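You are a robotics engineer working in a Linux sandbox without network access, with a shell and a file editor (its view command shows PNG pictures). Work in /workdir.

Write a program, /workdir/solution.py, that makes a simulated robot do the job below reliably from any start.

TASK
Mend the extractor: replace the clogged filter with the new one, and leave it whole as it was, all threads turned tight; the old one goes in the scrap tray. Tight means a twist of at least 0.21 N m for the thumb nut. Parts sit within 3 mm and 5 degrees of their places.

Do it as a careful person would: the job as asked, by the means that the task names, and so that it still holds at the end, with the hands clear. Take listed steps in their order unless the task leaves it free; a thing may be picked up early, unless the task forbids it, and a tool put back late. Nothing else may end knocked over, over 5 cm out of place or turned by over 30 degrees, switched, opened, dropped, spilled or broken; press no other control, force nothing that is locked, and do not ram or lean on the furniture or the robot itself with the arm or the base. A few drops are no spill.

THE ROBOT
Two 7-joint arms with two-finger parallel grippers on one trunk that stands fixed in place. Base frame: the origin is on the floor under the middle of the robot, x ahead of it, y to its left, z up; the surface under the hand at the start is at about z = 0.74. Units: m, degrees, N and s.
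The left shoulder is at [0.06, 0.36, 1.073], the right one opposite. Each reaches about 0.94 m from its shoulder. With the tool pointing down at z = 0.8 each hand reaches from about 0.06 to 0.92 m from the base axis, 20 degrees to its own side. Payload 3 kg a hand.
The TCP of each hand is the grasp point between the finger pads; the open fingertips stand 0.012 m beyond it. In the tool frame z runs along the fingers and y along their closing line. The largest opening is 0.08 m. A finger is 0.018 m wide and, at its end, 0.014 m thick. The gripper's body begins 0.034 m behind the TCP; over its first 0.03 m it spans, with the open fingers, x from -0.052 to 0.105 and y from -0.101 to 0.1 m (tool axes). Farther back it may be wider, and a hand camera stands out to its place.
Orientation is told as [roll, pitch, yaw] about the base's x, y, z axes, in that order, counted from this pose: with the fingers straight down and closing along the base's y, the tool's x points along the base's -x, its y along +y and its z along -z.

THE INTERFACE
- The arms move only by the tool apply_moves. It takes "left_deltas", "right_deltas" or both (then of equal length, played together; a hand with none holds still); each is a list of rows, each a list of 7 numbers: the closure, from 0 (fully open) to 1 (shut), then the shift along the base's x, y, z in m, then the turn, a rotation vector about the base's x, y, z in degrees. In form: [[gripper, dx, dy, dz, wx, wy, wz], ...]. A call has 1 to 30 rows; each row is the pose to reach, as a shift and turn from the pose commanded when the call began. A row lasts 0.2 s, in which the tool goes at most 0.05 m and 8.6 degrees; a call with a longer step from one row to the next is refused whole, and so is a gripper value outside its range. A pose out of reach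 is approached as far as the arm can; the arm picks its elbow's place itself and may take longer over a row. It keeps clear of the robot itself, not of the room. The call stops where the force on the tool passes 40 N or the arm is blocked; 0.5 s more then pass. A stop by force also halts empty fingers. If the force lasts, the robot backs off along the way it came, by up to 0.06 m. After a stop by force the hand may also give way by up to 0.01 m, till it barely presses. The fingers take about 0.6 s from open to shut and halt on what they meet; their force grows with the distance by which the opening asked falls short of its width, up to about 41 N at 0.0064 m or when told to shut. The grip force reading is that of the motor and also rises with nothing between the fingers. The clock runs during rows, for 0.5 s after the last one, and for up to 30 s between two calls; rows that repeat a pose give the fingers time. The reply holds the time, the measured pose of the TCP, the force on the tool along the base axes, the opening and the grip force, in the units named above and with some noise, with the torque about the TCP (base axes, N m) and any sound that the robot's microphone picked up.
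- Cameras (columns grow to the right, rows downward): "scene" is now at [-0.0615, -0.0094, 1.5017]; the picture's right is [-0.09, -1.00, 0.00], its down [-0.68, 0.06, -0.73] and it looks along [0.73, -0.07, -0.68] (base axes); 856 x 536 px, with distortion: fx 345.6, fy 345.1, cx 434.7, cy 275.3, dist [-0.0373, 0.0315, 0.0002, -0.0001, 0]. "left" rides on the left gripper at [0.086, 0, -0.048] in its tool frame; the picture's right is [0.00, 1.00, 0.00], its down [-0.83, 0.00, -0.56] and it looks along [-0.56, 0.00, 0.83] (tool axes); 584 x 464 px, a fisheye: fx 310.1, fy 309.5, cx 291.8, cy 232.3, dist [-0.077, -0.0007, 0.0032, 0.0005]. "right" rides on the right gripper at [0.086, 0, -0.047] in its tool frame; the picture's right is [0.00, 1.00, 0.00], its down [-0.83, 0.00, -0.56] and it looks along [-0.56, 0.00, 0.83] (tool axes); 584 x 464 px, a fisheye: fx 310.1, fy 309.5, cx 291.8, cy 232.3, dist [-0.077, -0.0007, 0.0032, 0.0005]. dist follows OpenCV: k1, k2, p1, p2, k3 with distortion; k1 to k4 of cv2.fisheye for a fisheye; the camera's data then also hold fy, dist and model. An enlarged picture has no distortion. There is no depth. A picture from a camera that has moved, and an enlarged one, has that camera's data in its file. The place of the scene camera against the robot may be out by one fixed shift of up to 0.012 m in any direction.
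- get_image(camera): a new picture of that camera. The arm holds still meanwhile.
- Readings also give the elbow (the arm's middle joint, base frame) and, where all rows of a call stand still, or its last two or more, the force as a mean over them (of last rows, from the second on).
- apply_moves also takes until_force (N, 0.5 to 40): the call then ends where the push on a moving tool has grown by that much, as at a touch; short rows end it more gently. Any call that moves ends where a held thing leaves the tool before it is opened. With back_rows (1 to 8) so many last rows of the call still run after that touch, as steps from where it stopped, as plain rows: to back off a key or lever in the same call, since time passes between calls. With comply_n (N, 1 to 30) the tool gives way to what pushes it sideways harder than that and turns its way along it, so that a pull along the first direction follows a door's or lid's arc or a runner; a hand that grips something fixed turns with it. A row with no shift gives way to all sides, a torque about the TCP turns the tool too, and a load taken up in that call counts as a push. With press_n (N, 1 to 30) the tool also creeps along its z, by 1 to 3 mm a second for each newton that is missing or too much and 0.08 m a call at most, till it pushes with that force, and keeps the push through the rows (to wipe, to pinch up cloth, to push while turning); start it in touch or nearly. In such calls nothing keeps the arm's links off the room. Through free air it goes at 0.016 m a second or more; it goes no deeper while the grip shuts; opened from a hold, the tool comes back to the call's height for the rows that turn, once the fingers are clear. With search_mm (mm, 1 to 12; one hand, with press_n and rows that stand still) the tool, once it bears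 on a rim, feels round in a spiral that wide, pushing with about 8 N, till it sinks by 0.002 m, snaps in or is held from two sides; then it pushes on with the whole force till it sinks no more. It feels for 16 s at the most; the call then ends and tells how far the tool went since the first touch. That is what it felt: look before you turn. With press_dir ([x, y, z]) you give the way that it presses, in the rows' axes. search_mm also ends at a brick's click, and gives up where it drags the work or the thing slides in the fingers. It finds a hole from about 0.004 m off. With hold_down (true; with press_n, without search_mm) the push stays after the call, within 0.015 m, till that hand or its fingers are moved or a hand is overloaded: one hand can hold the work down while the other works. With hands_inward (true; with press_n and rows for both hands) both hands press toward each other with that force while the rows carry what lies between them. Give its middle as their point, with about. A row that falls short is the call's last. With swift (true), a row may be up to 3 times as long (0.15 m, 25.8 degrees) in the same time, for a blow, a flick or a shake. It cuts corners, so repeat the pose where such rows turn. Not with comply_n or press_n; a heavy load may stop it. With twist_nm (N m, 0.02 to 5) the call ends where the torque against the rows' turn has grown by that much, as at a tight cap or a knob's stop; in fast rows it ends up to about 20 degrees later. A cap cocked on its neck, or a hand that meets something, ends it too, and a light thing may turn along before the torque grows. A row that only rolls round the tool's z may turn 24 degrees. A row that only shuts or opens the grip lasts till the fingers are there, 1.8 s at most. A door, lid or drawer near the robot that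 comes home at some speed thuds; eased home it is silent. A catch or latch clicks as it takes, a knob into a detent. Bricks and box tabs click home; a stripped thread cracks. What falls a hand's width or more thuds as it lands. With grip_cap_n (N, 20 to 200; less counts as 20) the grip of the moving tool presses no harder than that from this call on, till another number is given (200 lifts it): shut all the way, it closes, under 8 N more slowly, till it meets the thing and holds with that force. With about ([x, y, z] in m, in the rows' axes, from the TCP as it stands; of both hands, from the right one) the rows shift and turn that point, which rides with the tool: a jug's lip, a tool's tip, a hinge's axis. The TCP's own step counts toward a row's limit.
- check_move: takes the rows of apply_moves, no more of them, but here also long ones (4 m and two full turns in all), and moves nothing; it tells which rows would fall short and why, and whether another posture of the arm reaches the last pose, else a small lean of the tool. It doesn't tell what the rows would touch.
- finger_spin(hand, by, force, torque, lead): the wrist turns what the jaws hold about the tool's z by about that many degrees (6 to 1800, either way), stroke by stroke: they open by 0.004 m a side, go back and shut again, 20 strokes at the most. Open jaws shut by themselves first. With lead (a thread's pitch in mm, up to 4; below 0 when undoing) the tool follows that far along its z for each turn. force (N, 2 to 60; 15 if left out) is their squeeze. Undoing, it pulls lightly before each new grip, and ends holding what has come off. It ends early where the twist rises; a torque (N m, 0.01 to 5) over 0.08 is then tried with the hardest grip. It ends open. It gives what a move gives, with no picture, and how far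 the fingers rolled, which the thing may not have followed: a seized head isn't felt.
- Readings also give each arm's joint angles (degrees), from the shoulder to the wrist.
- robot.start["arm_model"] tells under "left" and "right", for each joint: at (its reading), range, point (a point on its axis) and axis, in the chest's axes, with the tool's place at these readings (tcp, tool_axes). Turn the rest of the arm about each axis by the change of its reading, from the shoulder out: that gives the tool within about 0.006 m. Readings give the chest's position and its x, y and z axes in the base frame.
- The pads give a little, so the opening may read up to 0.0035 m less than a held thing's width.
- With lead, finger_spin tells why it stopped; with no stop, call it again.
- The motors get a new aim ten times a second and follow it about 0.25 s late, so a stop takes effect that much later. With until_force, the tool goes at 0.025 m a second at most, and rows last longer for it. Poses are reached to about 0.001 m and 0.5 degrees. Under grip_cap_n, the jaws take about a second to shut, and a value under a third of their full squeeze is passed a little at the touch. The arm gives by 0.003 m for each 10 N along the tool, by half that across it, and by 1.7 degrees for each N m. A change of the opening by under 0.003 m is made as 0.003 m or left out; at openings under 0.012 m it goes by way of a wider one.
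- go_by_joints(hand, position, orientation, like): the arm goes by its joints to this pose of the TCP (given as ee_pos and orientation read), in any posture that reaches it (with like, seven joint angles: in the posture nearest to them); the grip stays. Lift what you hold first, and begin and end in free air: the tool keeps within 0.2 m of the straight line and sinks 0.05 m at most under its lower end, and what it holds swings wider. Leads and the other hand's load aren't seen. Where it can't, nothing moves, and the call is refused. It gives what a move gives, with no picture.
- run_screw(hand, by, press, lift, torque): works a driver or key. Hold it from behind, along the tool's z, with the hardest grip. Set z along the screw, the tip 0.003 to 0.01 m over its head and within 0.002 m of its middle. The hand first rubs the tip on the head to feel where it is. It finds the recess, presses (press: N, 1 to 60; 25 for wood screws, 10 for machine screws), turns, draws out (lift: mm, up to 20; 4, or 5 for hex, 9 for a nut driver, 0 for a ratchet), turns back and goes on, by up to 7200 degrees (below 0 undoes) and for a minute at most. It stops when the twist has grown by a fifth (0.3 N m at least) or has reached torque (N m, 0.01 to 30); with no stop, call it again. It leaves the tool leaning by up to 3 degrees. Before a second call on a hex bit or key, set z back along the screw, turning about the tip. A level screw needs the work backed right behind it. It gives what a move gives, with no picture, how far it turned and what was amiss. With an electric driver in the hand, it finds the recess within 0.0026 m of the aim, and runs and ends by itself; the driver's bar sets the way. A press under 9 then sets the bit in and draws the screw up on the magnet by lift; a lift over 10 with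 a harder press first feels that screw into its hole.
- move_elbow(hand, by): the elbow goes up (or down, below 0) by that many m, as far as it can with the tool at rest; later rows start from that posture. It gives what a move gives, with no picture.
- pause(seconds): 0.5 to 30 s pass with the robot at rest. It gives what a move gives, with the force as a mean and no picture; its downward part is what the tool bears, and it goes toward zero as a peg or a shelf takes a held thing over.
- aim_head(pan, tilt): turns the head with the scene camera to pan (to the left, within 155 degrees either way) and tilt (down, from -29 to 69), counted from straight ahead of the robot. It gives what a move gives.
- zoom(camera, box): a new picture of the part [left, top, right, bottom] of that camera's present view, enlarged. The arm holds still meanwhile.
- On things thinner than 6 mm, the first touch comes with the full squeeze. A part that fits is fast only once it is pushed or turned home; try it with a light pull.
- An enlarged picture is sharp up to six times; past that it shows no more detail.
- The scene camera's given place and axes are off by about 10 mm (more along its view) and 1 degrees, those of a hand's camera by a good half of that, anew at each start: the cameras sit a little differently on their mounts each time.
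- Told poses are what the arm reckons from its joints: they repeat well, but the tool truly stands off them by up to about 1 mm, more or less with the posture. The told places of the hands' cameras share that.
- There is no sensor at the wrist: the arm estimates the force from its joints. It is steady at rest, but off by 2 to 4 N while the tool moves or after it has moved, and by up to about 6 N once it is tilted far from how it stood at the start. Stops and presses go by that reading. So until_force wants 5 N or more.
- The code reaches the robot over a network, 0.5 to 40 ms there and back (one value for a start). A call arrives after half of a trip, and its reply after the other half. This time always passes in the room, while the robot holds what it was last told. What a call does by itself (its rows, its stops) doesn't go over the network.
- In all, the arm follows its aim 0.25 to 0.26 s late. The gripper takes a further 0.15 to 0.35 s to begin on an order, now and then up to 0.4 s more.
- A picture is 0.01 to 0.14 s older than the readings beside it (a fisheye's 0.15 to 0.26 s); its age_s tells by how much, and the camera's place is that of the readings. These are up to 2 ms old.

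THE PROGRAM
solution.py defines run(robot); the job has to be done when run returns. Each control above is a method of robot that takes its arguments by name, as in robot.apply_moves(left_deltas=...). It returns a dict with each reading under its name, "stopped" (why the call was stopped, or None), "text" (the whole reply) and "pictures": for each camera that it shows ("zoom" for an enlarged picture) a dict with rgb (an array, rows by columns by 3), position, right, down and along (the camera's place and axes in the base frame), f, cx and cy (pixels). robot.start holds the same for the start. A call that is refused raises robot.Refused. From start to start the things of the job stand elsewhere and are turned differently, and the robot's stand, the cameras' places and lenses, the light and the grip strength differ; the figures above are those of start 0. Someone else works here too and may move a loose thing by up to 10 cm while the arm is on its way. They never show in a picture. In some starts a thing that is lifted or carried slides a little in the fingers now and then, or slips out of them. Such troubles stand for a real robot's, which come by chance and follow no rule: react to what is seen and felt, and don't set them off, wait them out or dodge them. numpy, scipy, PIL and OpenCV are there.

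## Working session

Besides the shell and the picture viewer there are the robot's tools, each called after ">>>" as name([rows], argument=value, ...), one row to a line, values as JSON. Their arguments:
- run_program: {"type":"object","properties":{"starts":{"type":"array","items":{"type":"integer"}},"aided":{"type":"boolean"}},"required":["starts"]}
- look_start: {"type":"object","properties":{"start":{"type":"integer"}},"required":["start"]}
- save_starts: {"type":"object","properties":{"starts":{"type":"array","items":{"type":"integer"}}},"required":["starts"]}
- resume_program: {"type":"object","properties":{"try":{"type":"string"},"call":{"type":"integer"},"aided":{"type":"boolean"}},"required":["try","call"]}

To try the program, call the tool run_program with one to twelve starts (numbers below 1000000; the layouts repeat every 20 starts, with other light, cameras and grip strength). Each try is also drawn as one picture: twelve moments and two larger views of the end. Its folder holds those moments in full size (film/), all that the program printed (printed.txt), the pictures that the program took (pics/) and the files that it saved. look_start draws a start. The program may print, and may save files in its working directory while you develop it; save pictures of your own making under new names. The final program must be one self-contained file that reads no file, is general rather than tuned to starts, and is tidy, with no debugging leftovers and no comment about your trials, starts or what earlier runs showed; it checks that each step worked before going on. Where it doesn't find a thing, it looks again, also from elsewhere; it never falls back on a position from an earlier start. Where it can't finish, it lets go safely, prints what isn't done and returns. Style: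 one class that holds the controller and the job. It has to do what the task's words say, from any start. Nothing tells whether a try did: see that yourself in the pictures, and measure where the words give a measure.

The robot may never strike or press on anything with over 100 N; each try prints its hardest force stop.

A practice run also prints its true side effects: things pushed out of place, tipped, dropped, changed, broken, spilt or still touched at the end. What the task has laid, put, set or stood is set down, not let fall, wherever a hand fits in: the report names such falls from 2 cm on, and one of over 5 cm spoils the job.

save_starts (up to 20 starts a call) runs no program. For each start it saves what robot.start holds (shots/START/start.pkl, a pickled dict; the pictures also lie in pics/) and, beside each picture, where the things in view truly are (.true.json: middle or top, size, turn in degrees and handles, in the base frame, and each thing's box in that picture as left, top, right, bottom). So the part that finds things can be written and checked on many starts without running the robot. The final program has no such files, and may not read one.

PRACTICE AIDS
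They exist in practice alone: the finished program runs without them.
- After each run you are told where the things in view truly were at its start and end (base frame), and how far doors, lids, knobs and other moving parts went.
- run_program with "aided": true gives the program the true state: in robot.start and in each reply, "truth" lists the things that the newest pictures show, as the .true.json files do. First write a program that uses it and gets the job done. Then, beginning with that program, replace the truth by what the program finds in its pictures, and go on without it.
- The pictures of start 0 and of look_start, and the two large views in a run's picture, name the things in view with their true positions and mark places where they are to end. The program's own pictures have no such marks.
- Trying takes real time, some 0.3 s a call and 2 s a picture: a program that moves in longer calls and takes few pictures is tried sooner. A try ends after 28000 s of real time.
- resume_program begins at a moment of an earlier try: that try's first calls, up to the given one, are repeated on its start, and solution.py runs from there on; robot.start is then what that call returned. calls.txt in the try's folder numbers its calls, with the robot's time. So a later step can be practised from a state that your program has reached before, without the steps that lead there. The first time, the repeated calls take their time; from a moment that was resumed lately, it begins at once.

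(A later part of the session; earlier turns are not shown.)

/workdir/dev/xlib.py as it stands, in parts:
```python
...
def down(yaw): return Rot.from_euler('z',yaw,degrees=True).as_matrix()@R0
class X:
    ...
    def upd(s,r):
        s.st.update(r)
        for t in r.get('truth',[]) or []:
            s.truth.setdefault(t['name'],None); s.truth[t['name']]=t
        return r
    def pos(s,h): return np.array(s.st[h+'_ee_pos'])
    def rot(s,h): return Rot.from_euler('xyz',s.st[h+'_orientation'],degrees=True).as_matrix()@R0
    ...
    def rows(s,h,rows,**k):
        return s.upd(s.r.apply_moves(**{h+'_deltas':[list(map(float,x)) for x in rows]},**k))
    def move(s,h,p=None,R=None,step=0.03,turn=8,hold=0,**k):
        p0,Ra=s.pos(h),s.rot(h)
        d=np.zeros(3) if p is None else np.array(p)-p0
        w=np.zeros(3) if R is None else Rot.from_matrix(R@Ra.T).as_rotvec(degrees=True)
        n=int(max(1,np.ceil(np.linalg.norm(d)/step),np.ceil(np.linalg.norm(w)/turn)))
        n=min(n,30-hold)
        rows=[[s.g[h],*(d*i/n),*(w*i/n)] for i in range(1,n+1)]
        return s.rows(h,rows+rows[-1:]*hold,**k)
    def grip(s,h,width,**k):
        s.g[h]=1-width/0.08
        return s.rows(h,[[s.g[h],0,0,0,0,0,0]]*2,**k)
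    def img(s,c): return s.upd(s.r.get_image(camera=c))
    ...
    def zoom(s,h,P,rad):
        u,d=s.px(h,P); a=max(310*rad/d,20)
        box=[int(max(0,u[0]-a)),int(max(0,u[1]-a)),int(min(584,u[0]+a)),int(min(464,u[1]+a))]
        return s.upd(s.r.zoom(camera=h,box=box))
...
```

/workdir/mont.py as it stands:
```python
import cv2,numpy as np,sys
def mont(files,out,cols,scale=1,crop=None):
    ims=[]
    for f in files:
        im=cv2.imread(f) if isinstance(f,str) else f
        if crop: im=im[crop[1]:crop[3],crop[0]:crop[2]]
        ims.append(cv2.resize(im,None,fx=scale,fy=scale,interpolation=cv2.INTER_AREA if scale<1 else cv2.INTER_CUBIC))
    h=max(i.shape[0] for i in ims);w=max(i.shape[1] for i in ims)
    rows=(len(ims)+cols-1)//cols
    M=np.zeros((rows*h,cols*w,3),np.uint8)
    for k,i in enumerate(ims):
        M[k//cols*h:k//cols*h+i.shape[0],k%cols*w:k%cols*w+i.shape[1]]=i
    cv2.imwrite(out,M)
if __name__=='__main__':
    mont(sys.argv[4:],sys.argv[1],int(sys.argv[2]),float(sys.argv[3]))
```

>>> resume_program(try="007_start3", call=132, aided=true)

```text
start 3: the program ran to its end; ended at 283 s after 23 calls; force stops 0; side effects: fx nut1 is still touched; picture: runs/008_start3/film.png
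truly, at the start (base frame, m): fume extractor middle [0.639, 0.093, 0.802], turned -95.0 degrees; new filter middle [0.619, 0.333, 0.775], turned 31.0 degrees; filter cover middle [0.639, 0.093, 0.86], turned -95.0 degrees; thumb nut middle [0.643, 0.148, 0.861], turned -95.0 degrees; thumb nut middle [0.635, 0.038, 0.861], turned -95.0 degrees; clogged filter middle [0.639, 0.093, 0.818], turned -95.0 degrees; scrap tray inside top [0.636, -0.172, 0.744], turned -84.0 degrees; scrap tray middle [0.636, -0.172, 0.755], turned -84.0 degrees; spares tray middle [0.641, 0.312, 0.744], turned -82.0 degrees
truly, at the end (base frame, m): fume extractor middle [0.638, 0.09, 0.802], turned -93.0 degrees; new filter middle [0.619, 0.333, 0.775], turned 31.0 degrees; filter cover middle [0.638, 0.09, 0.86], turned -93.0 degrees; thumb nut middle [0.461, 0.175, 0.747], turned 79.0 degrees; thumb nut middle [0.635, 0.035, 0.867], turned -54.0 degrees; clogged filter middle [0.638, 0.09, 0.818], turned -92.0 degrees; scrap tray inside top [0.636, -0.172, 0.744], turned -84.0 degrees; scrap tray middle [0.636, -0.172, 0.755], turned -84.0 degrees; fume extractor leaflet middle [0.92, 0.038, 0.873], turned -106.0 degrees; spares tray middle [0.641, 0.312, 0.744], turned -82.0 degrees
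start 251.6 [0.635, 0.0372, 0.8769] -50.2 F [0.3, -0.5, -1.3] Mz 0.06 w 0.0265 nut [0.635, 0.037, 0.871] 85.0 0 ex [0.638, 0.092] -93.0  []
down 0.000 255.9 [0.6346, 0.037, 0.8724] -50.3 F [0.7, -0.7, 0.4] Mz 0.04 w 0.0265 nut [0.635, 0.036, 0.867] 85.0 0 ex [0.638, 0.091] -93.0  []
down 0.001 261.0 [0.6347, 0.0373, 0.8768] -50.3 F [-2.3, -0.8, 8.6] Mz 0.06 w 0.0265 nut [0.635, 0.037, 0.871] 85.0 1 ex [0.637, 0.09] -93.0  []
down 0.002 266.1 [0.6335, 0.0389, 0.8748] -50.2 F [1.1, -0.7, 4.2] Mz -0.01 w 0.0262 nut [0.634, 0.038, 0.872] 85.0 2 ex [0.637, 0.09] -93.0  []
down 0.003 271.2 [0.6334, 0.0394, 0.8747] -50.3 F [0.8, 0.0, 4.3] Mz 0.01 w 0.0262 nut [0.634, 0.039, 0.872] 85.0 2 ex [0.637, 0.09] -93.0  []
down 276.3 [0.6351, 0.0368, 0.8745] -50.3 F [0.5, -1.7, 3.5] Mz 0.03 w 0.0262 nut [0.635, 0.037, 0.871] 85.0 2 ex [0.637, 0.09] -93.0  []
turn0 277.6 [0.6347, 0.0361, 0.873] -140.6 F [-0.5, -3.1, 1.2] Mz -0.05 w 0.0262 nut [0.635, 0.036, 0.87] -6.0 2 ex [0.637, 0.09] -93.0  []
shut 280.7 [0.6344, 0.0356, 0.8733] -50.2 F [-0.8, -1.4, 1.2] Mz -0.05 w 0.0265 nut [0.635, 0.035, 0.867] -6.0 0 ex [0.638, 0.09] -93.0  []
turn1 281.9 [0.635, 0.0357, 0.8732] -98.2 F [0.1, -2.1, 0.9] Mz 0.08 w 0.0265 nut [0.635, 0.035, 0.867] -54.0 0 ex [0.638, 0.09] -93.0 stopped in row 4 (left hand): the torque grew by t []
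pause 283.4 [0.635, 0.0357, 0.8732] -98.5 F [-0.3, -0.9, 0.8] Mz 0.09 w 0.0265 nut [0.635, 0.035, 0.867] -54.0 0 ex [0.638, 0.09] -93.0  []
t: 283.4
left_ee_pos: [0.635, 0.0357, 0.8732]
left_orientation: [-0.1, -0.4, -98.5]
left_wrist_force: [-0.3, -0.9, 0.8]
left_mean force: [-0.21, -1.03, 0.84]
left_moment: [0.03, 0.15, 0.09]
left_gripper_width: 0.0265
left_grip_force: 46.9
left_joint angles: [30.2, 33.1, -1.0, 101.9, 1.3, 45.0, -70.1]
left_elbow: [0.269, 0.2399, 1.293]
right_ee_pos: [0.3001, -0.4001, 1.1195]
right_orientation: [0.0, 0.0, 0.1]
right_wrist_force: [-0.3, -2.5, -0.6]
right_mean force: [-0.3, -2.49, -0.53]
right_moment: [0.18, -0.11, 0.29]
right_gripper_width: 0.08
right_grip_force: 0.1
right_joint angles: [0.0, -61.5, -6.9, 158.9, -6.1, 82.4, -2.6]
right_elbow: [-0.1789, -0.37, 1.2961]
chest position: [0.0001, 0.0, 1.0731]
chest axes: [[1.0, 0.0, 0.0], [0.0, 1.0, 0.0], [0.0, 0.0, 1.0]]
head pan, tilt: [0.6, 46.7]
```

```bash
cd /workdir && cat > dev/e6.py <<'EOF'
def run(robot):
    x=X(robot); h='left'; x.g[h]=1
    def tr(tag,r):
        T={}
        for t in r['truth']: T.setdefault(t['name'],[]).append(t)
        n=min(T['thumb nut'],key=lambda t:np.linalg.norm(np.array(t['centre'])-x.pos(h)))
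        e=T['fume extractor'][0]
        print(tag,r['t'],r[h+'_ee_pos'],r[h+'_orientation'][2],'F',r[h+'_wrist_force'],'Mz',r[h+'_moment'][2],'w',r[h+'_gripper_width'],'nut',n['centre'],n['yaw'],n['tilt'],'ex',e['centre'][:2],e['yaw'],(r['stopped'] or '')[:20],[l for l in r['text'].split('\n') if 'sound' in l or 'click' in l or 'crack' in l])
    p=x.pos(h); R=x.rot(h); tr('start',robot.start)
    go=1-0.037/0.08
    def roll(g,a,b,z=0,k=4): return [[g,0,0,z*i/k,0,0,a+(b-a)*i/k] for i in range(1,k+1)]
    top=np.r_[p[:2],0.89]
    x.move(h,top,R);x.move(h,top,R)
    r=x.move(h,np.r_[p[:2],0.873],R,step=0.002,hold=2); tr('down',r)
    aim=np.r_[p[:2],0.873]; y0=r[h+'_orientation'][2]; stops=0
    for i in range(34):
        pa,ya=x.pos(h),x.rot(h)[:,1]
        r=x.rows(h,roll(1,0,-90,-0.00025,4 if i<22 else 9),twist_nm=0.2); 
        tr('turn%d'%i,r)
        pb,yb=x.pos(h),x.rot(h)[:,1]
        back=y0-r[h+'_orientation'][2]
        if r['stopped']:
            d=np.zeros(3)
            if i<3: print(r['stopped'])
            if r[h+'_moment'][2]>0.2: break
        else:
            cen=np.linalg.solve([ya[:2],yb[:2]],[ya[:2]@pa[:2],yb[:2]@pb[:2]])
            d=np.r_[0.8*(cen-aim[:2]),0]; aim=aim+d; back=90
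        r=x.rows(h,[[go,0,0,0,0,0,0]]+roll(go,0,back)+[[go,*d,0,0,back],[1,*d,0,0,back]])
        if i<3 or i>22: tr('shut',r)
    r=x.upd(robot.pause(seconds=1)); tr('pause',r)
EOF
cat dev/xlib.py dev/e6.py > solution.py
```

```text
(no output)
```

>>> resume_program(try="007_start3", call=132, aided=true)

```text
start 3: the program ran to its end; ended at 400 s after 72 calls; force stops 0; side effects: fx nut1 is still touched; picture: runs/009_start3/film.png
truly, at the start (base frame, m): fume extractor middle [0.639, 0.093, 0.802], turned -95.0 degrees; new filter middle [0.619, 0.333, 0.775], turned 31.0 degrees; filter cover middle [0.639, 0.093, 0.86], turned -95.0 degrees; thumb nut middle [0.643, 0.148, 0.861], turned -95.0 degrees; thumb nut middle [0.635, 0.038, 0.861], turned -95.0 degrees; clogged filter middle [0.639, 0.093, 0.818], turned -95.0 degrees; scrap tray inside top [0.636, -0.172, 0.744], turned -84.0 degrees; scrap tray middle [0.636, -0.172, 0.755], turned -84.0 degrees; spares tray middle [0.641, 0.312, 0.744], turned -82.0 degrees
truly, at the end (base frame, m): fume extractor middle [0.638, 0.088, 0.802], turned -94.0 degrees; new filter middle [0.619, 0.333, 0.775], turned 31.0 degrees; filter cover middle [0.639, 0.087, 0.86], turned -94.0 degrees; thumb nut middle [0.461, 0.175, 0.747], turned 79.0 degrees; thumb nut middle [0.634, 0.034, 0.861], turned 54.0 degrees; clogged filter middle [0.638, 0.088, 0.818], turned -94.0 degrees; scrap tray inside top [0.636, -0.172, 0.744], turned -84.0 degrees; scrap tray middle [0.636, -0.172, 0.755], turned -84.0 degrees; fume extractor leaflet middle [0.92, 0.038, 0.873], turned -106.0 degrees; spares tray middle [0.641, 0.312, 0.744], turned -82.0 degrees
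, 0.3, -0.6] Mz -0.14 w 0.0262 nut [0.634, 0.034, 0.861] 54.0 0 ex [0.638, 0.089] -94.0 stopped in row 2 (le []
shut 375.5 [0.6336, 0.0339, 0.8685] -49.9 F [0.5, -1.1, -0.1] Mz -0.17 w 0.0262 nut [0.634, 0.034, 0.861] 54.0 0 ex [0.638, 0.089] -94.0  []
turn27 376.3 [0.6336, 0.0339, 0.8685] -51.1 F [2.5, 0.0, 0.8] Mz -0.06 w 0.0262 nut [0.634, 0.034, 0.861] 54.0 0 ex [0.638, 0.089] -94.0 stopped in row 2 (le []
shut 378.8 [0.6336, 0.0339, 0.8685] -50.1 F [0.3, 0.5, 2.0] Mz 0.05 w 0.0262 nut [0.634, 0.034, 0.861] 54.0 0 ex [0.638, 0.089] -94.0  []
turn28 379.6 [0.6336, 0.0339, 0.8685] -51.0 F [1.3, 1.8, 1.5] Mz -0.14 w 0.0262 nut [0.634, 0.034, 0.861] 54.0 0 ex [0.638, 0.089] -94.0 stopped in row 2 (le []
shut 382.1 [0.6336, 0.0339, 0.8685] -49.9 F [2.7, -0.3, 0.7] Mz 0.01 w 0.0262 nut [0.634, 0.034, 0.861] 54.0 0 ex [0.638, 0.089] -94.0  []
turn29 382.9 [0.6335, 0.0339, 0.8685] -51.6 F [2.8, 0.3, -0.3] Mz -0.07 w 0.0265 nut [0.634, 0.034, 0.861] 54.0 0 ex [0.638, 0.089] -94.0 stopped in row 2 (le []
shut 385.6 [0.6336, 0.0338, 0.8686] -50.0 F [-2.4, -0.1, 1.0] Mz -0.1 w 0.0265 nut [0.634, 0.034, 0.861] 54.0 0 ex [0.638, 0.089] -94.0  []
turn30 386.4 [0.6335, 0.0339, 0.8685] -50.6 F [-0.6, 0.4, 0.9] Mz 0.16 w 0.0262 nut [0.634, 0.034, 0.861] 55.0 0 ex [0.638, 0.089] -94.0 stopped in row 2 (le []
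shut 388.9 [0.6335, 0.0339, 0.8686] -50.0 F [-0.6, 0.2, 1.5] Mz -0.01 w 0.0262 nut [0.634, 0.034, 0.861] 55.0 0 ex [0.638, 0.089] -94.0  []
turn31 389.7 [0.6335, 0.034, 0.8685] -50.8 F [2.5, -1.3, 0.6] Mz -0.11 w 0.0262 nut [0.634, 0.034, 0.861] 55.0 0 ex [0.638, 0.089] -94.0 stopped in row 2 (le []
shut 392.5 [0.6336, 0.0339, 0.8686] -49.7 F [1.7, -1.2, 0.0] Mz 0.0 w 0.0262 nut [0.634, 0.034, 0.861] 55.0 0 ex [0.638, 0.089] -94.0  []
turn32 393.3 [0.6335, 0.0339, 0.8686] -51.5 F [-0.5, 0.0, 2.0] Mz -0.11 w 0.0262 nut [0.634, 0.034, 0.861] 54.0 0 ex [0.638, 0.089] -94.0 stopped in row 2 (le []
shut 395.6 [0.6336, 0.0338, 0.8687] -49.9 F [2.7, -0.2, -0.1] Mz 0.11 w 0.0265 nut [0.634, 0.034, 0.861] 54.0 0 ex [0.638, 0.088] -94.0  []
turn33 396.4 [0.6335, 0.0339, 0.8687] -51.3 F [1.5, -0.8, -0.4] Mz -0.13 w 0.0262 nut [0.634, 0.034, 0.861] 54.0 0 ex [0.638, 0.088] -94.0 stopped in row 2 (le []
shut 398.9 [0.6335, 0.0339, 0.8687] -49.7 F [1.0, -0.6, -0.1] Mz 0.29 w 0.0265 nut [0.634, 0.034, 0.861] 54.0 0 ex [0.638, 0.088] -94.0  []
pause 400.4 [0.6335, 0.0339, 0.8687] -49.8 F [1.1, -2.0, -0.9] Mz 0.05 w 0.0262 nut [0.634, 0.034, 0.861] 54.0 0 ex [0.638, 0.088] -94.0  []
```

```bash
cd /workdir && head -40 runs/009_start3/printed.txt | cut -c1-230
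```

```text
start 251.6 [0.635, 0.0372, 0.8769] -50.2 F [0.3, -0.5, -1.3] Mz 0.06 w 0.0265 nut [0.635, 0.037, 0.871] 85.0 0 ex [0.638, 0.092] -93.0  []
down 255.7 [0.6346, 0.0365, 0.8726] -50.3 F [0.8, -0.7, -1.1] Mz 0.06 w 0.0265 nut [0.635, 0.036, 0.867] 85.0 0 ex [0.638, 0.091] -93.0  []
turn0 257.1 [0.6348, 0.0364, 0.8723] -140.2 F [1.4, -2.3, -2.1] Mz 0.06 w 0.0265 nut [0.635, 0.036, 0.867] -5.0 0 ex [0.637, 0.091] -93.0  []
shut 260.4 [0.6348, 0.0362, 0.8735] -50.3 F [-0.2, -2.4, 0.0] Mz 0.1 w 0.0265 nut [0.635, 0.036, 0.867] -5.0 0 ex [0.638, 0.091] -93.0  []
turn1 261.7 [0.6346, 0.0361, 0.8732] -140.0 F [1.2, -0.1, 0.5] Mz 0.03 w 0.0265 nut [0.635, 0.036, 0.866] -95.0 0 ex [0.638, 0.091] -93.0  []
shut 264.8 [0.6347, 0.0363, 0.8732] -50.1 F [-1.4, -1.2, -0.5] Mz 0.04 w 0.0265 nut [0.635, 0.036, 0.866] -95.0 0 ex [0.638, 0.091] -93.0  []
turn2 266.2 [0.6349, 0.0363, 0.8729] -140.3 F [0.3, -0.4, 1.1] Mz 0.03 w 0.0265 nut [0.635, 0.036, 0.866] 175.0 0 ex [0.638, 0.091] -93.0  []
shut 269.3 [0.6346, 0.0364, 0.873] -49.8 F [0.7, 0.3, -0.4] Mz 0.04 w 0.0265 nut [0.635, 0.036, 0.866] 175.0 0 ex [0.638, 0.091] -93.0  []
turn3 270.6 [0.6349, 0.0363, 0.8727] -140.3 F [1.3, 0.0, 0.1] Mz -0.01 w 0.0265 nut [0.635, 0.036, 0.866] 85.0 0 ex [0.638, 0.091] -93.0  []
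turn4 274.9 [0.6347, 0.0361, 0.8725] -139.9 F [-0.5, -0.6, -0.2] Mz -0.02 w 0.0265 nut [0.635, 0.036, 0.866] -5.0 0 ex [0.638, 0.091] -93.0  []
turn5 279.2 [0.635, 0.0358, 0.8721] -140.2 F [0.8, -0.2, 0.3] Mz 0.05 w 0.0265 nut [0.635, 0.036, 0.865] -95.0 0 ex [0.638, 0.091] -93.0  []
turn6 283.8 [0.6353, 0.036, 0.8721] -140.0 F [0.3, 0.1, 0.2] Mz 0.1 w 0.0265 nut [0.635, 0.036, 0.865] 175.0 0 ex [0.638, 0.091] -93.0  []
turn7 288.3 [0.6351, 0.0358, 0.8718] -140.0 F [1.7, -0.1, -0.2] Mz -0.1 w 0.0265 nut [0.635, 0.036, 0.865] 85.0 0 ex [0.638, 0.091] -93.0  []
turn8 292.3 [0.6346, 0.0354, 0.8715] -140.2 F [0.5, -0.1, 0.4] Mz 0.0 w 0.0265 nut [0.635, 0.036, 0.865] -5.0 0 ex [0.638, 0.09] -93.0  []
turn9 296.8 [0.6348, 0.0357, 0.8712] -140.0 F [0.2, 1.0, 1.0] Mz -0.06 w 0.0265 nut [0.635, 0.036, 0.864] -95.0 0 ex [0.638, 0.09] -93.0  []
turn10 300.8 [0.6343, 0.0353, 0.8714] -140.1 F [1.0, -0.3, 0.4] Mz -0.09 w 0.0262 nut [0.635, 0.035, 0.864] 175.0 0 ex [0.638, 0.09] -93.0  []
turn11 305.6 [0.6348, 0.0354, 0.8711] -140.0 F [1.5, -0.4, -0.3] Mz 0.1 w 0.0262 nut [0.635, 0.035, 0.864] 85.0 0 ex [0.638, 0.09] -93.0  []
turn12 309.8 [0.6352, 0.0354, 0.8709] -140.3 F [1.1, -1.9, 0.7] Mz -0.01 w 0.0265 nut [0.635, 0.035, 0.864] -6.0 0 ex [0.638, 0.09] -93.0  []
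turn13 314.1 [0.6349, 0.035, 0.8707] -140.1 F [1.7, -0.1, 0.0] Mz 0.1 w 0.0265 nut [0.635, 0.035, 0.863] -96.0 0 ex [0.638, 0.09] -93.0  []
turn14 318.5 [0.6348, 0.0351, 0.8706] -140.1 F [2.4, -0.8, -0.7] Mz -0.05 w 0.0262 nut [0.635, 0.035, 0.863] 174.0 0 ex [0.638, 0.09] -93.0  []
turn15 322.8 [0.6353, 0.0351, 0.8704] -139.9 F [0.4, -1.3, 0.9] Mz 0.24 w 0.0262 nut [0.635, 0.035, 0.863] 84.0 0 ex [0.638, 0.09] -93.0  []
turn16 327.1 [0.6346, 0.0347, 0.8696] -112.5 F [0.9, -0.3, 0.0] Mz 0.01 w 0.0265 nut [0.635, 0.035, 0.863] 21.0 0 ex [0.638, 0.09] -93.0 stopped in row 4 (le []
turn17 331.7 [0.6345, 0.0346, 0.8697] -140.4 F [0.0, 0.5, 0.9] Mz 0.03 w 0.0265 nut [0.635, 0.035, 0.862] -69.0 0 ex [0.638, 0.09] -93.0  []
turn18 336.2 [0.6346, 0.0346, 0.8692] -140.2 F [1.3, -1.3, 0.9] Mz 0.04 w 0.0265 nut [0.635, 0.035, 0.862] -158.0 0 ex [0.638, 0.09] -93.0  []
turn19 340.5 [0.6348, 0.0349, 0.869] -140.3 F [1.3, 0.3, -0.1] Mz 0.01 w 0.0265 nut [0.635, 0.035, 0.862] 112.0 0 ex [0.638, 0.09] -93.0  []
turn20 345.0 [0.6345, 0.0345, 0.8691] -140.2 F [0.6, 1.0, 0.1] Mz -0.03 w 0.0265 nut [0.635, 0.035, 0.862] 23.0 0 ex [0.638, 0.09] -94.0  []
turn21 349.7 [0.6345, 0.0343, 0.8689] -140.3 F [1.6, -0.9, 0.7] Mz 0.1 w 0.0262 nut [0.635, 0.034, 0.861] -67.0 0 ex [0.638, 0.089] -94.0  []
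turn22 355.3 [0.6347, 0.0344, 0.8689] -140.2 F [1.9, -1.1, 0.9] Mz 0.06 w 0.0265 nut [0.635, 0.034, 0.861] -157.0 0 ex [0.638, 0.089] -94.0  []
turn23 361.6 [0.6343, 0.0343, 0.8677] -140.2 F [2.0, -0.8, 0.1] Mz 0.09 w 0.0265 nut [0.634, 0.034, 0.861] 113.0 0 ex [0.638, 0.089] -94.0  []
shut 364.5 [0.634, 0.034, 0.8687] -50.2 F [1.4, -0.9, 1.1] Mz 0.14 w 0.0265 nut [0.634, 0.034, 0.861] 113.0 0 ex [0.638, 0.089] -94.0  []
turn24 366.4 [0.634, 0.0339, 0.8686] -106.6 F [-0.7, 1.3, 2.1] Mz -0.11 w 0.0262 nut [0.634, 0.034, 0.861] 58.0 0 ex [0.638, 0.089] -94.0 stopped in row 7 (le []
shut 369.1 [0.6339, 0.034, 0.8684] -49.8 F [1.5, -0.5, -0.4] Mz 0.08 w 0.0265 nut [0.634, 0.034, 0.861] 58.0 0 ex [0.638, 0.089] -94.0  []
turn25 369.9 [0.6337, 0.034, 0.8684] -50.7 F [-1.7, 0.9, 1.1] Mz -0.12 w 0.0265 nut [0.634, 0.034, 0.861] 56.0 0 ex [0.638, 0.089] -94.0 stopped in row 2 (le []
shut 372.4 [0.6337, 0.034, 0.8684] -50.2 F [1.6, 0.2, -0.4] Mz 0.17 w 0.0262 nut [0.634, 0.034, 0.861] 56.0 0 ex [0.638, 0.089] -94.0  []
turn26 373.2 [0.6336, 0.0339, 0.8684] -51.4 F [3.4, 0.3, -0.6] Mz -0.14 w 0.0262 nut [0.634, 0.034, 0.861] 54.0 0 ex [0.638, 0.089] -94.0 stopped in row 2 (le []
shut 375.5 [0.6336, 0.0339, 0.8685] -49.9 F [0.5, -1.1, -0.1] Mz -0.17 w 0.0262 nut [0.634, 0.034, 0.861] 54.0 0 ex [0.638, 0.089] -94.0  []
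turn27 376.3 [0.6336, 0.0339, 0.8685] -51.1 F [2.5, 0.0, 0.8] Mz -0.06 w 0.0262 nut [0.634, 0.034, 0.861] 54.0 0 ex [0.638, 0.089] -94.0 stopped in row 2 (le []
shut 378.8 [0.6336, 0.0339, 0.8685] -50.1 F [0.3, 0.5, 2.0] Mz 0.05 w 0.0262 nut [0.634, 0.034, 0.861] 54.0 0 ex [0.638, 0.089] -94.0  []
turn28 379.6 [0.6336, 0.0339, 0.8685] -51.0 F [1.3, 1.8, 1.5] Mz -0.14 w 0.0262 nut [0.634, 0.034, 0.861] 54.0 0 ex [0.638, 0.089] -94.0 stopped in row 2 (le []
shut 382.1 [0.6336, 0.0339, 0.8685] -49.9 F [2.7, -0.3, 0.7] Mz 0.01 w 0.0262 nut [0.634, 0.034, 0.861] 54.0 0 ex [0.638, 0.089] -94.0  []
```

```bash
cd /workdir && cat > dev/e7.py <<'EOF'
def run(robot):
    x=X(robot); h='left'; x.g[h]=1
    def tr(tag,r,name):
        T={}
        for t in r['truth']: T.setdefault(t['name'],[]).append(t)
        n=T.get(name,[dict(centre=None,yaw=None,tilt=None)])[0]
        e=T['fume extractor'][0]
        print(tag,r[h+'_ee_pos'],'F',r[h+'_wrist_force'],'w',r[h+'_gripper_width'],n['centre'],n['yaw'],n['tilt'],'ex',e['centre'][:2],e['yaw'],(r['stopped'] or '')[:20],[l for l in r['text'].split('\n') if 'sound' in l or 'click' in l or 'crack' in l])
    p=x.pos(h); R=x.rot(h); N='filter cover'; tr('start',robot.start,N)
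    for d in ((0,0),(0.001,0),(0.002,0),(0,-0.002),(0,0.003),(0,0)):
        o=R[:,0]*d[0]+R[:,1]*d[1]
        x.move(h,x.pos(h)+[0,0,0.025],R,step=0.006); x.move(h,p+o+[0,0,0.022],R,hold=1); tr('over',x.st,N)
        r=x.move(h,p+o,R,step=0.003,until_force=7); tr('down %s'%(d,),r,N)
    x.move(h,x.pos(h)+[0,0,0.035],R,step=0.006)
    x.move(h,[0.45,0.0,0.9],step=0.045);x.move(h,[0.45,0.0,0.77],step=0.045); x.move(h,[0.45,0,0.758],step=0.003); x.grip(h,0.08)
    x.move(h,[0.45,0.0,0.94],step=0.045); x.move(h,p+[0,0,0.07],down(-93+45),step=0.045,hold=1); x.img(h)
    N='clogged filter'
    f=np.array(x.truth[N]['centre']); f[2]=0.838
    x.move(h,f,step=0.02); x.move(h,f); r=x.grip(h,0); p=x.pos(h); R=x.rot(h); tr('start',r,N)
    for d in ((0,0),(0.001,0),(0.002,0),(0,-0.002),(0,0.003),(-0.004,0),(0,0)):
        o=R[:,0]*d[0]+R[:,1]*d[1]
        x.move(h,x.pos(h)+[0,0,0.015],R,step=0.006); x.move(h,p+o+[0,0,0.012],R,hold=1); tr('over',x.st,N)
        r=x.move(h,p+o-[0,0,0.001],R,step=0.003,until_force=7); tr('down %s'%(d,),r,N)
    for d in ((0.003,0),(0,-0.004)):
        o=R[:,0]*d[0]+R[:,1]*d[1]
        x.move(h,x.pos(h)+[0,0,0.015],R,step=0.006); x.move(h,p+o+[0,0,0.008],R,hold=1); tr('over',x.st,N)
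        r=x.rows(h,[[1,0,0,0,0,0,0]]*10,press_n=6,search_mm=5); tr('search %s'%(d,),r,N); print(r['t'],r['stopped'],[l for l in r['text'].split('\n') if not l.startswith(('t:','left','right','chest','head'))])
EOF
cat dev/xlib.py dev/e7.py > solution.py
```

```text
(no output)
```

>>> resume_program(try="007_start3", call=147, aided=true)

```text
start 3: the program crashed; ended at 266 s after 0 calls; force stops 0; side effects: fx cover is still touched; picture: runs/010_start3/film.png
truly, at the start (base frame, m): fume extractor middle [0.639, 0.093, 0.802], turned -95.0 degrees; new filter middle [0.619, 0.333, 0.775], turned 31.0 degrees; filter cover middle [0.639, 0.093, 0.86], turned -95.0 degrees; thumb nut middle [0.643, 0.148, 0.861], turned -95.0 degrees; thumb nut middle [0.635, 0.038, 0.861], turned -95.0 degrees; clogged filter middle [0.639, 0.093, 0.818], turned -95.0 degrees; scrap tray inside top [0.636, -0.172, 0.744], turned -84.0 degrees; scrap tray middle [0.636, -0.172, 0.755], turned -84.0 degrees; spares tray middle [0.641, 0.312, 0.744], turned -82.0 degrees
truly, at the end (base frame, m): 
Traceback (most recent call last):
  File "solution.py", line 56, in run
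    p=x.pos(h); R=x.rot(h); N='filter cover'; tr('start',robot.start,N)
                                              ~~^^^^^^^^^^^^^^^^^^^^^^^
  File "solution.py", line 54, in tr
    e=T['fume extractor'][0]
      ~^^^^^^^^^^^^^^^^^^
KeyError: 'fume extractor'
```

```bash
cd /workdir && sed -i "s/N='filter cover'; tr('start',robot.start,N)/N='filter cover'; x.img(h); tr('start',x.grip(h,0),N)/; s/e=T\['fume extractor'\]\[0\]/e=T.get('fume extractor',[dict(centre=[0,0],yaw=None)])[0]/" dev/e7.py && cat dev/xlib.py dev/e7.py > solution.py
```

```text
(no output)
```

>>> resume_program(try="007_start3", call=147, aided=true)

```text
start 3: the program crashed; ended at 305 s after 28 calls; force stops 0; side effects: none; picture: runs/011_start3/film.png
truly, at the start (base frame, m): fume extractor middle [0.639, 0.093, 0.802], turned -95.0 degrees; new filter middle [0.619, 0.333, 0.775], turned 31.0 degrees; filter cover middle [0.639, 0.093, 0.86], turned -95.0 degrees; thumb nut middle [0.643, 0.148, 0.861], turned -95.0 degrees; thumb nut middle [0.635, 0.038, 0.861], turned -95.0 degrees; clogged filter middle [0.639, 0.093, 0.818], turned -95.0 degrees; scrap tray inside top [0.636, -0.172, 0.744], turned -84.0 degrees; scrap tray middle [0.636, -0.172, 0.755], turned -84.0 degrees; spares tray middle [0.641, 0.312, 0.744], turned -82.0 degrees
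truly, at the end (base frame, m): 
start [0.6386, 0.0914, 0.8677] F [0.1, -1.8, 0.8] w 0.0132 None None None ex [0, 0] None  []
over [0.6387, 0.0913, 0.8903] F [1.4, 1.1, -0.6] w 0.0132 None None None ex [0, 0] None  []
down (0, 0) [0.6385, 0.0913, 0.8676] F [-0.3, 0.5, -0.6] w 0.0132 None None None ex [0, 0] None  []
over [0.6384, 0.0925, 0.8901] F [0.4, -0.9, 0.4] w 0.0132 None None None ex [0, 0] None  []
down (0.001, 0) [0.6388, 0.0921, 0.8679] F [-1.8, -0.5, 1.5] w 0.0132 None None None ex [0, 0] None  []
over [0.6388, 0.093, 0.8901] F [1.0, -0.2, 0.0] w 0.0132 None None None ex [0, 0] None  []
down (0.002, 0) [0.6379, 0.0933, 0.8677] F [0.0, -0.4, 2.4] w 0.0132 None None None ex [0, 0] None  []
over [0.6361, 0.0915, 0.889] F [1.0, -0.6, 1.0] w 0.0132 None None None ex [0, 0] None  []
down (0, -0.002) [0.6365, 0.0916, 0.8678] F [1.3, -0.6, -0.4] w 0.0132 None None None ex [0, 0] None  []
over [0.6415, 0.0918, 0.8897] F [-0.5, -1.2, -0.6] w 0.0132 None None None ex [0, 0] None  []
down (0, 0.003) [0.642, 0.0911, 0.8836] F [0.6, -0.1, 0.3] w 0.0132 None None None ex [0, 0] None stopped in row 4 (le []
over [0.639, 0.0916, 0.8893] F [0.1, -1.6, -0.4] w 0.0132 None None None ex [0, 0] None  []
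down (0, 0) [0.6384, 0.0913, 0.8679] F [0.3, -1.3, 0.3] w 0.0132 None None None ex [0, 0] None  []
Traceback (most recent call last):
  File "solution.py", line 65, in run
    f=np.array(x.truth[N]['centre']); f[2]=0.838
               ~~~~~~~^^^
KeyError: 'clogged filter'
```

```bash
cd /workdir && python3 - <<'EOF'
s=open('dev/e7.py').read()
a=s.index("    p=x.pos(h); R=x.rot(h); N='filter cover'"); b=s.index("    for d in ((0,0),(0.001,0),(0.002,0),(0,-0.002),(0,0.003),(-0.004")
s=s[:a]+"    N='clogged filter'; x.img('scene'); r=x.grip(h,0); p=x.pos(h); R=x.rot(h); tr('start',r,N)\n"+s[b:]
open('dev/e8.py','w').write(s)
EOF
cat dev/xlib.py dev/e8.py > solution.py
```

```text
(no output)
```

>>> resume_program(try="007_start3", call=162, aided=true)

```text
start 3: the program ran to its end; ended at 354 s after 29 calls; force stops 1, the hardest at 50 N; side effects: fx old is still touched; picture: runs/012_start3/film.png
truly, at the start (base frame, m): fume extractor middle [0.639, 0.093, 0.802], turned -95.0 degrees; new filter middle [0.619, 0.333, 0.775], turned 31.0 degrees; filter cover middle [0.639, 0.093, 0.86], turned -95.0 degrees; thumb nut middle [0.643, 0.148, 0.861], turned -95.0 degrees; thumb nut middle [0.635, 0.038, 0.861], turned -95.0 degrees; clogged filter middle [0.639, 0.093, 0.818], turned -95.0 degrees; scrap tray inside top [0.636, -0.172, 0.744], turned -84.0 degrees; scrap tray middle [0.636, -0.172, 0.755], turned -84.0 degrees; spares tray middle [0.641, 0.312, 0.744], turned -82.0 degrees
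truly, at the end (base frame, m): 
start [0.6948, 0.1165, 0.8582] F [0.4, -0.5, 0.6] w 0.0 None None None ex [0, 0] None  []
over [0.695, 0.1165, 0.8699] F [0.0, -1.1, 0.7] w 0.0 None None None ex [0, 0] None  []
down (0, 0) [0.6951, 0.1167, 0.8579] F [1.3, -0.7, 0.0] w 0.0 None None None ex [0, 0] None  []
over [0.6943, 0.1172, 0.8709] F [0.5, -1.3, -0.8] w 0.0 None None None ex [0, 0] None  []
down (0.001, 0) [0.6942, 0.1172, 0.8572] F [1.7, 0.8, 1.5] w 0.0 None None None ex [0, 0] None  []
over [0.6932, 0.1173, 0.87] F [0.4, -0.7, 0.7] w 0.0 None None None ex [0, 0] None  []
down (0.002, 0) [0.6939, 0.1177, 0.857] F [0.9, -0.5, 0.0] w 0.0 None None None ex [0, 0] None  []
over [0.6929, 0.1155, 0.8703] F [0.5, -0.1, 0.0] w 0.0 None None None ex [0, 0] None  []
down (0, -0.002) [0.6937, 0.1147, 0.8574] F [0.3, -0.8, 0.9] w 0.0 None None None ex [0, 0] None  []
over [0.697, 0.1184, 0.8698] F [-1.2, -1.7, 0.1] w 0.0 None None None ex [0, 0] None  []
down (0, 0.003) [0.6972, 0.1191, 0.8571] F [1.2, -1.0, 2.0] w 0.0 None None None ex [0, 0] None  []
over [0.6971, 0.1139, 0.8708] F [0.2, 1.0, -0.2] w 0.0 None None None ex [0, 0] None  []
down (-0.004, 0) [0.6973, 0.1132, 0.8577] F [0.8, 0.3, 0.4] w 0.0 None None None ex [0, 0] None  []
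over [0.6953, 0.1164, 0.8706] F [0.9, -0.7, 0.0] w 0.0 None None None ex [0, 0] None  []
down (0, 0) [0.695, 0.1166, 0.8564] F [0.9, 0.2, 0.4] w 0.0 None None None ex [0, 0] None  []
over [0.6924, 0.1192, 0.8665] F [0.6, -0.8, 0.2] w 0.0 None None None ex [0, 0] None  []
search (0.003, 0) [0.6963, 0.1145, 0.8122] F [1.0, 0.2, 6.5] w 0.0 None None None ex [0, 0] None  []
330.0 None ['the left tool went since the first touch: [0.0038, -0.0029, -0.0002]', 'stops so far: 1, the hardest at 50 N']
over [0.6917, 0.114, 0.866] F [1.6, 0.1, -0.3] w 0.0 None None None ex [0, 0] None  []
search (0, -0.004) [0.6949, 0.1093, 0.8128] F [1.0, -0.8, 6.1] w 0.0 None None None ex [0, 0] None  []
353.8 None ['the left tool went since the first touch: [0.0033, -0.0034, -0.0001]', 'stops so far: 1, the hardest at 50 N']
```

```bash
cd /workdir && python3 - <<'EOF'
s=open('dev/e7.py').read()
s=s.replace("((0,0),(0.001,0),(0.002,0),(0,-0.002),(0,0.003),(0,0))","()").replace("x.img(h)","x.img('scene')")
s=s.replace("f=np.array(x.truth[N]['centre']); f[2]=0.838","f=p.copy(); f[2]=0.838")
open('dev/e8.py','w').write(s)
EOF
cat dev/xlib.py dev/e8.py > solution.py; python3 - <<'EOF'
import pickle
L=pickle.load(open('/workdir/runs/007_start3/log.pkl','rb'))
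for i in range(150,164): print(i+1,L[i]['tag'],L[i].get('left_ee_pos'),L[i].get('left_gripper_width'),(L[i]['stopped'] or '')[:40])
EOF
```

```text
151 cover None None 
152 cover [0.45, 0.0002, 0.8997] 0.013 
153 cover [0.4505, -0.0003, 0.7703] 0.013 
154 cover [0.4508, -0.0007, 0.7653] 0.013 stopped in row 5 (left hand): the force 
155 cover [0.4505, -0.0, 0.7652] 0.08 
156 cover [0.4502, 0.0003, 0.8503] 0.08 
157 cover None None 
158 filter [0.4491, -0.0004, 0.9395] 0.08 
159 filter [0.6394, 0.0916, 0.9376] 0.08 
160 filter None None 
161 filter [0.6376, 0.0907, 0.8415] 0.08 
162 filter [0.6378, 0.091, 0.8415] 0.055 
163 filter [0.6382, 0.0904, 0.9411] 0.055 
164 filter [0.5001, 0.1488, 0.9998] 0.055 
```

>>> resume_program(try="007_start3", call=147, aided=true)

```text
start 3: the program ran to its end; ended at 328 s after 40 calls; force stops 0; side effects: fx old is still touched; picture: runs/013_start3/film.png
truly, at the start (base frame, m): fume extractor middle [0.639, 0.093, 0.802], turned -95.0 degrees; new filter middle [0.619, 0.333, 0.775], turned 31.0 degrees; filter cover middle [0.639, 0.093, 0.86], turned -95.0 degrees; thumb nut middle [0.643, 0.148, 0.861], turned -95.0 degrees; thumb nut middle [0.635, 0.038, 0.861], turned -95.0 degrees; clogged filter middle [0.639, 0.093, 0.818], turned -95.0 degrees; scrap tray inside top [0.636, -0.172, 0.744], turned -84.0 degrees; scrap tray middle [0.636, -0.172, 0.755], turned -84.0 degrees; spares tray middle [0.641, 0.312, 0.744], turned -82.0 degrees
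truly, at the end (base frame, m): 
0.4, -0.1] w 0.0552 None None None ex [0, 0] None  []
down (0, 0) [0.6392, 0.0915, 0.8385] F [-0.9, -1.1, 1.4] w 0.0552 None None None ex [0, 0] None  []
over [0.6378, 0.0917, 0.8502] F [0.2, -1.4, -0.6] w 0.0552 None None None ex [0, 0] None  []
down (0.001, 0) [0.6383, 0.0923, 0.8385] F [0.4, -0.8, 0.2] w 0.0552 None None None ex [0, 0] None stopped in row 5 (le []
over [0.6385, 0.0927, 0.851] F [1.1, -1.4, -0.5] w 0.0552 None None None ex [0, 0] None  []
down (0.002, 0) [0.6371, 0.0919, 0.8386] F [0.9, -2.2, 2.7] w 0.0552 None None None ex [0, 0] None  []
over [0.6371, 0.09, 0.8508] F [0.8, -0.1, 0.3] w 0.0552 None None None ex [0, 0] None  []
down (0, -0.002) [0.638, 0.0904, 0.8417] F [-0.5, 0.8, 0.7] w 0.0552 None None None ex [0, 0] None stopped in row 5 (le []
over [0.6413, 0.0924, 0.8512] F [0.7, -1.3, -0.4] w 0.0552 None None None ex [0, 0] None  []
down (0, 0.003) [0.64, 0.0923, 0.8432] F [-3.5, -1.6, 1.3] w 0.0552 None None None ex [0, 0] None stopped in row 5 (le []
over [0.6416, 0.0889, 0.8516] F [0.5, -0.6, -0.6] w 0.0552 None None None ex [0, 0] None  []
down (-0.004, 0) [0.6419, 0.0884, 0.8444] F [1.0, -0.1, 1.1] w 0.0552 None None None ex [0, 0] None stopped in row 5 (le []
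over [0.639, 0.0912, 0.8509] F [0.4, 0.3, 1.0] w 0.0552 None None None ex [0, 0] None  []
down (0, 0) [0.6388, 0.0913, 0.8385] F [0.7, -0.8, 2.3] w 0.0552 None None None ex [0, 0] None  []
over [0.6369, 0.0938, 0.8472] F [0.5, -0.1, 0.6] w 0.0552 None None None ex [0, 0] None  []
search (0.003, 0) [0.6381, 0.0902, 0.8386] F [0.1, 1.0, 0.6] w 0.0552 None None None ex [0, 0] None stopped in row 10 (l []
317.3 stopped in row 10 (left hand): it sank and bears again, or is held from two sides; the commanded pose is now the measured one ['the left tool went since the first touch: [0.0002, -0.0025, -0.0036]', 'stopped in row 10 (left hand): it sank and bears again, or is held from two sides; the commanded pose is now the measured one']
over [0.6367, 0.0877, 0.8464] F [0.5, 0.5, 0.3] w 0.0552 None None None ex [0, 0] None  []
search (0, -0.004) [0.6386, 0.0917, 0.8385] F [-0.1, -0.5, 0.7] w 0.0552 None None None ex [0, 0] None stopped in row 10 (l []
327.5 stopped in row 10 (left hand): it sank and bears again, or is held from two sides; the commanded pose is now the measured one ['the left tool went since the first touch: [0.0011, 0.0021, -0.0041]', 'stopped in row 10 (left hand): it sank and bears again, or is held from two sides; the commanded pose is now the measured one']
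```

```bash
cd /workdir && python3 - <<'EOF'
import pickle,glob,numpy as np
from mont import mont
ims=[]
for f in sorted(glob.glob('runs/006*/log.pkl')):
    L=pickle.load(open(f,'rb'))
    P=[(r['tag'],k,p) for r in L for k,p in r['pictures'].items()]
    if not ims: print([(t,k,p['rgb'].shape) for t,k,p in P])
    z=[p for t,k,p in P if k=='zoom' and p['rgb'].shape[1]>800][0]
    ims.append(z['rgb'][:,:,::-1].copy())
mont(ims[:9],'pics/m1.png',3,0.72)
EOF
```

```text
[('scene', 'scene', (536, 856, 3)), ('scene', 'zoom', (537, 856, 3)), ('calib', 'left', (464, 584, 3)), ('calib', 'zoom', (584, 584, 3)), ('calib', 'zoom', (584, 584, 3)), ('calib', 'zoom', (584, 584, 3)), ('calib', 'zoom', (584, 584, 3)), ('approach', 'left', (464, 584, 3)), ('approach', 'zoom', (584, 584, 3)), ('grip', 'left', (464, 584, 3)), ('carry', 'zoom', (584, 584, 3)), ('carry', 'left', (464, 584, 3))]
```

View /workdir/pics/m1.png

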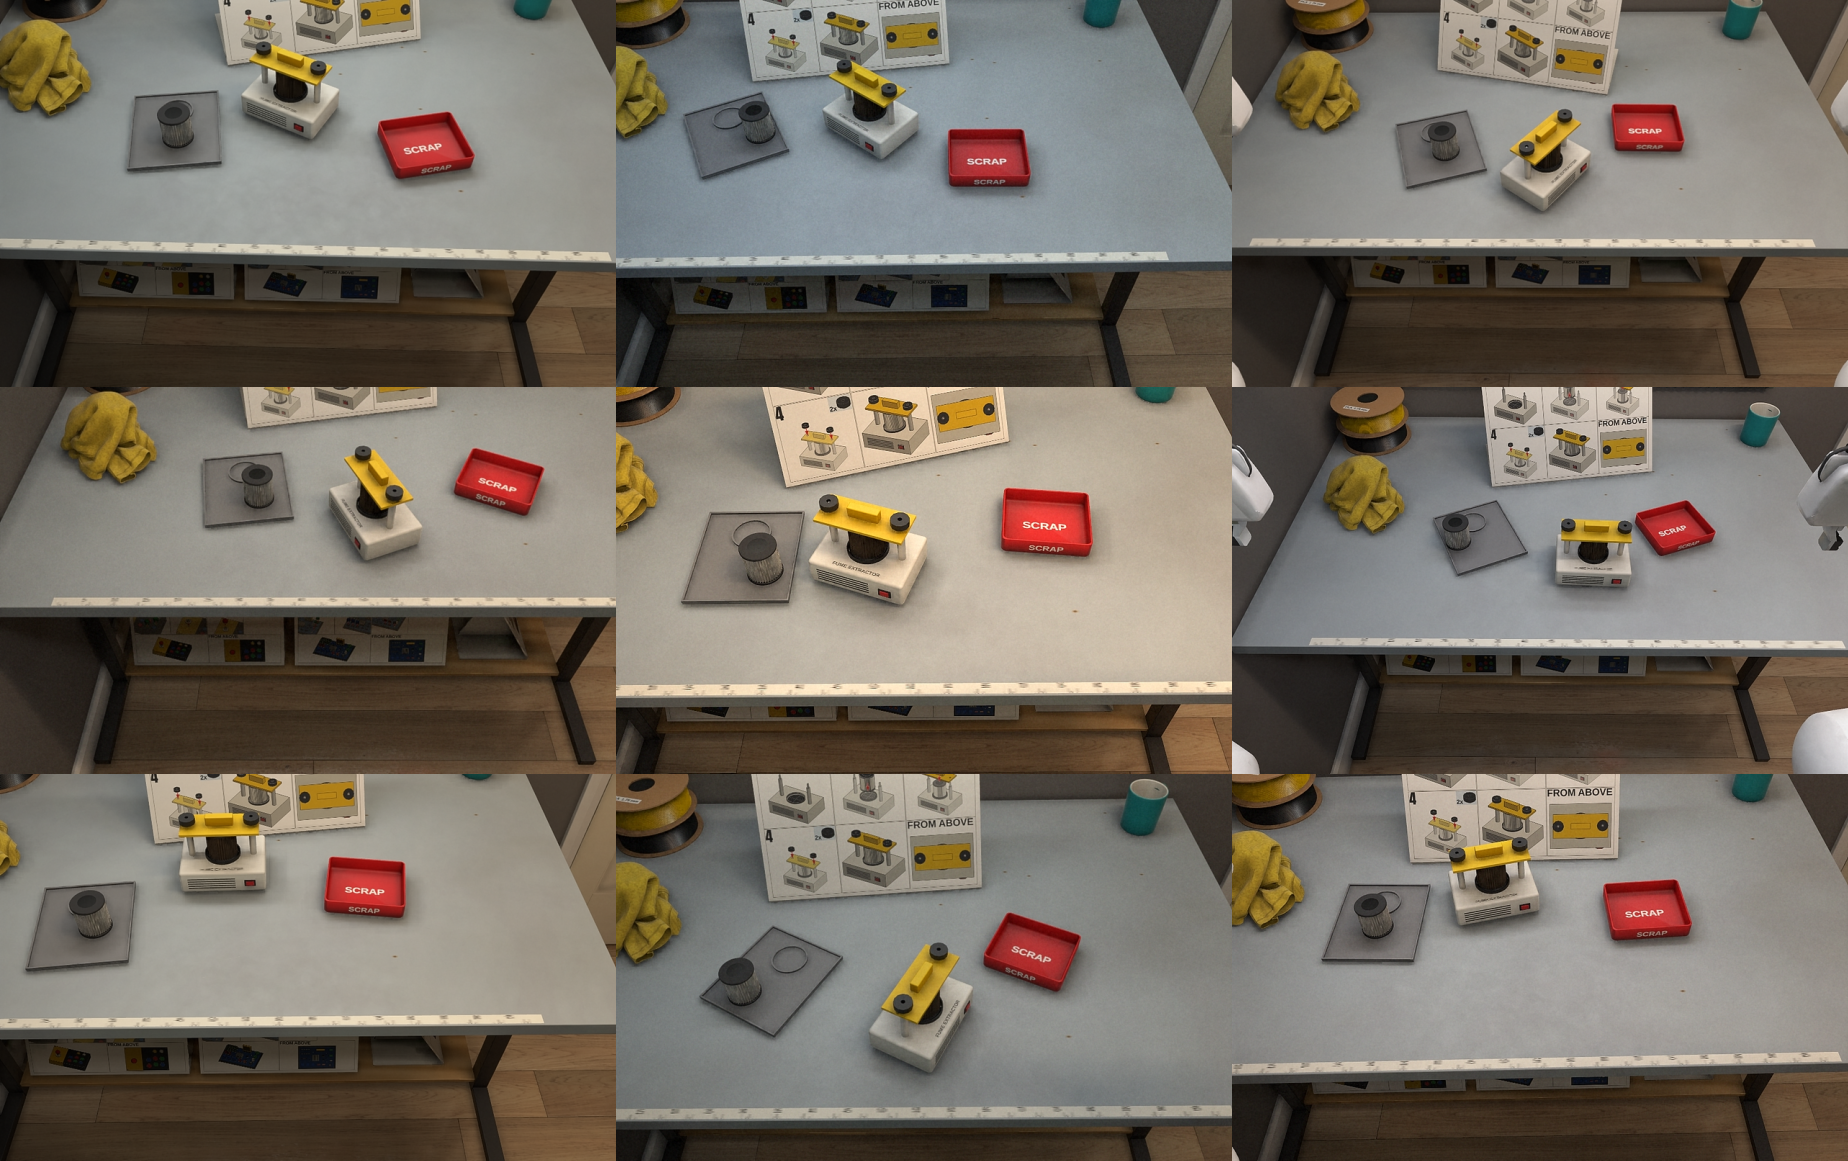

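```bash
cd /workdir && cat > dev/e9.py <<'EOF'
def pitched(yaw,p): return down(yaw)@Rot.from_euler('y',p,degrees=True).as_matrix()
def run(robot):
    x=X(robot); h='left'
    x.move('right',[0.3,-0.4,1.12],step=0.045)
    for rows in ([[0,0.1,0,-0.1,0,0,0]],[[0,0.1,0,-0.1,0,0,0],[0,0.5,0,-0.2,0,0,0]],[[0,0,0,0,0,0,150]],[[0,0,0,0,0,0,-150],[0,0,0,0,0,0,-200],[0,0,0,0,0,0,-260]],[[0,-0.2,-0.55,0.05,0,0,0]]):
        r=robot.check_move(left_deltas=rows); print({k:v for k,v in r.items()})
    x.grip(h,0.03)
    x.move(h,[0.53,0.1,0.9],down(-100),step=0.045); x.move(h,[0.53,0.1,0.9],down(-179),step=0.045)
    for p in (0,40,50,60,70,85,-20,-27,-35,-45):
        x.move(h,[0.53,0.1,0.82],step=0.045); x.move(h,[0.53,0.1,0.82],pitched(-179,p),step=0.045)
        r=x.move(h,[0.53,0.1,0.745],step=0.003,until_force=6)
        print(p,round(r[h+'_ee_pos'][2]-0.74,4),np.round(x.rot(h)[2],2),r[h+'_wrist_force'],r[h+'_moment'],r[h+'_joint angles'],(r['stopped'] or '')[:70])
        if p in(60,-27): x.upd(robot.zoom(camera='scene',box=[250,220,500,400])); x.img('right')
    x.move(h,[0.53,0.1,0.9],step=0.045)
    print(robot.start['arm_model']['left'])
EOF
cat dev/xlib.py dev/e9.py > solution.py
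```

```text
(no output)
```

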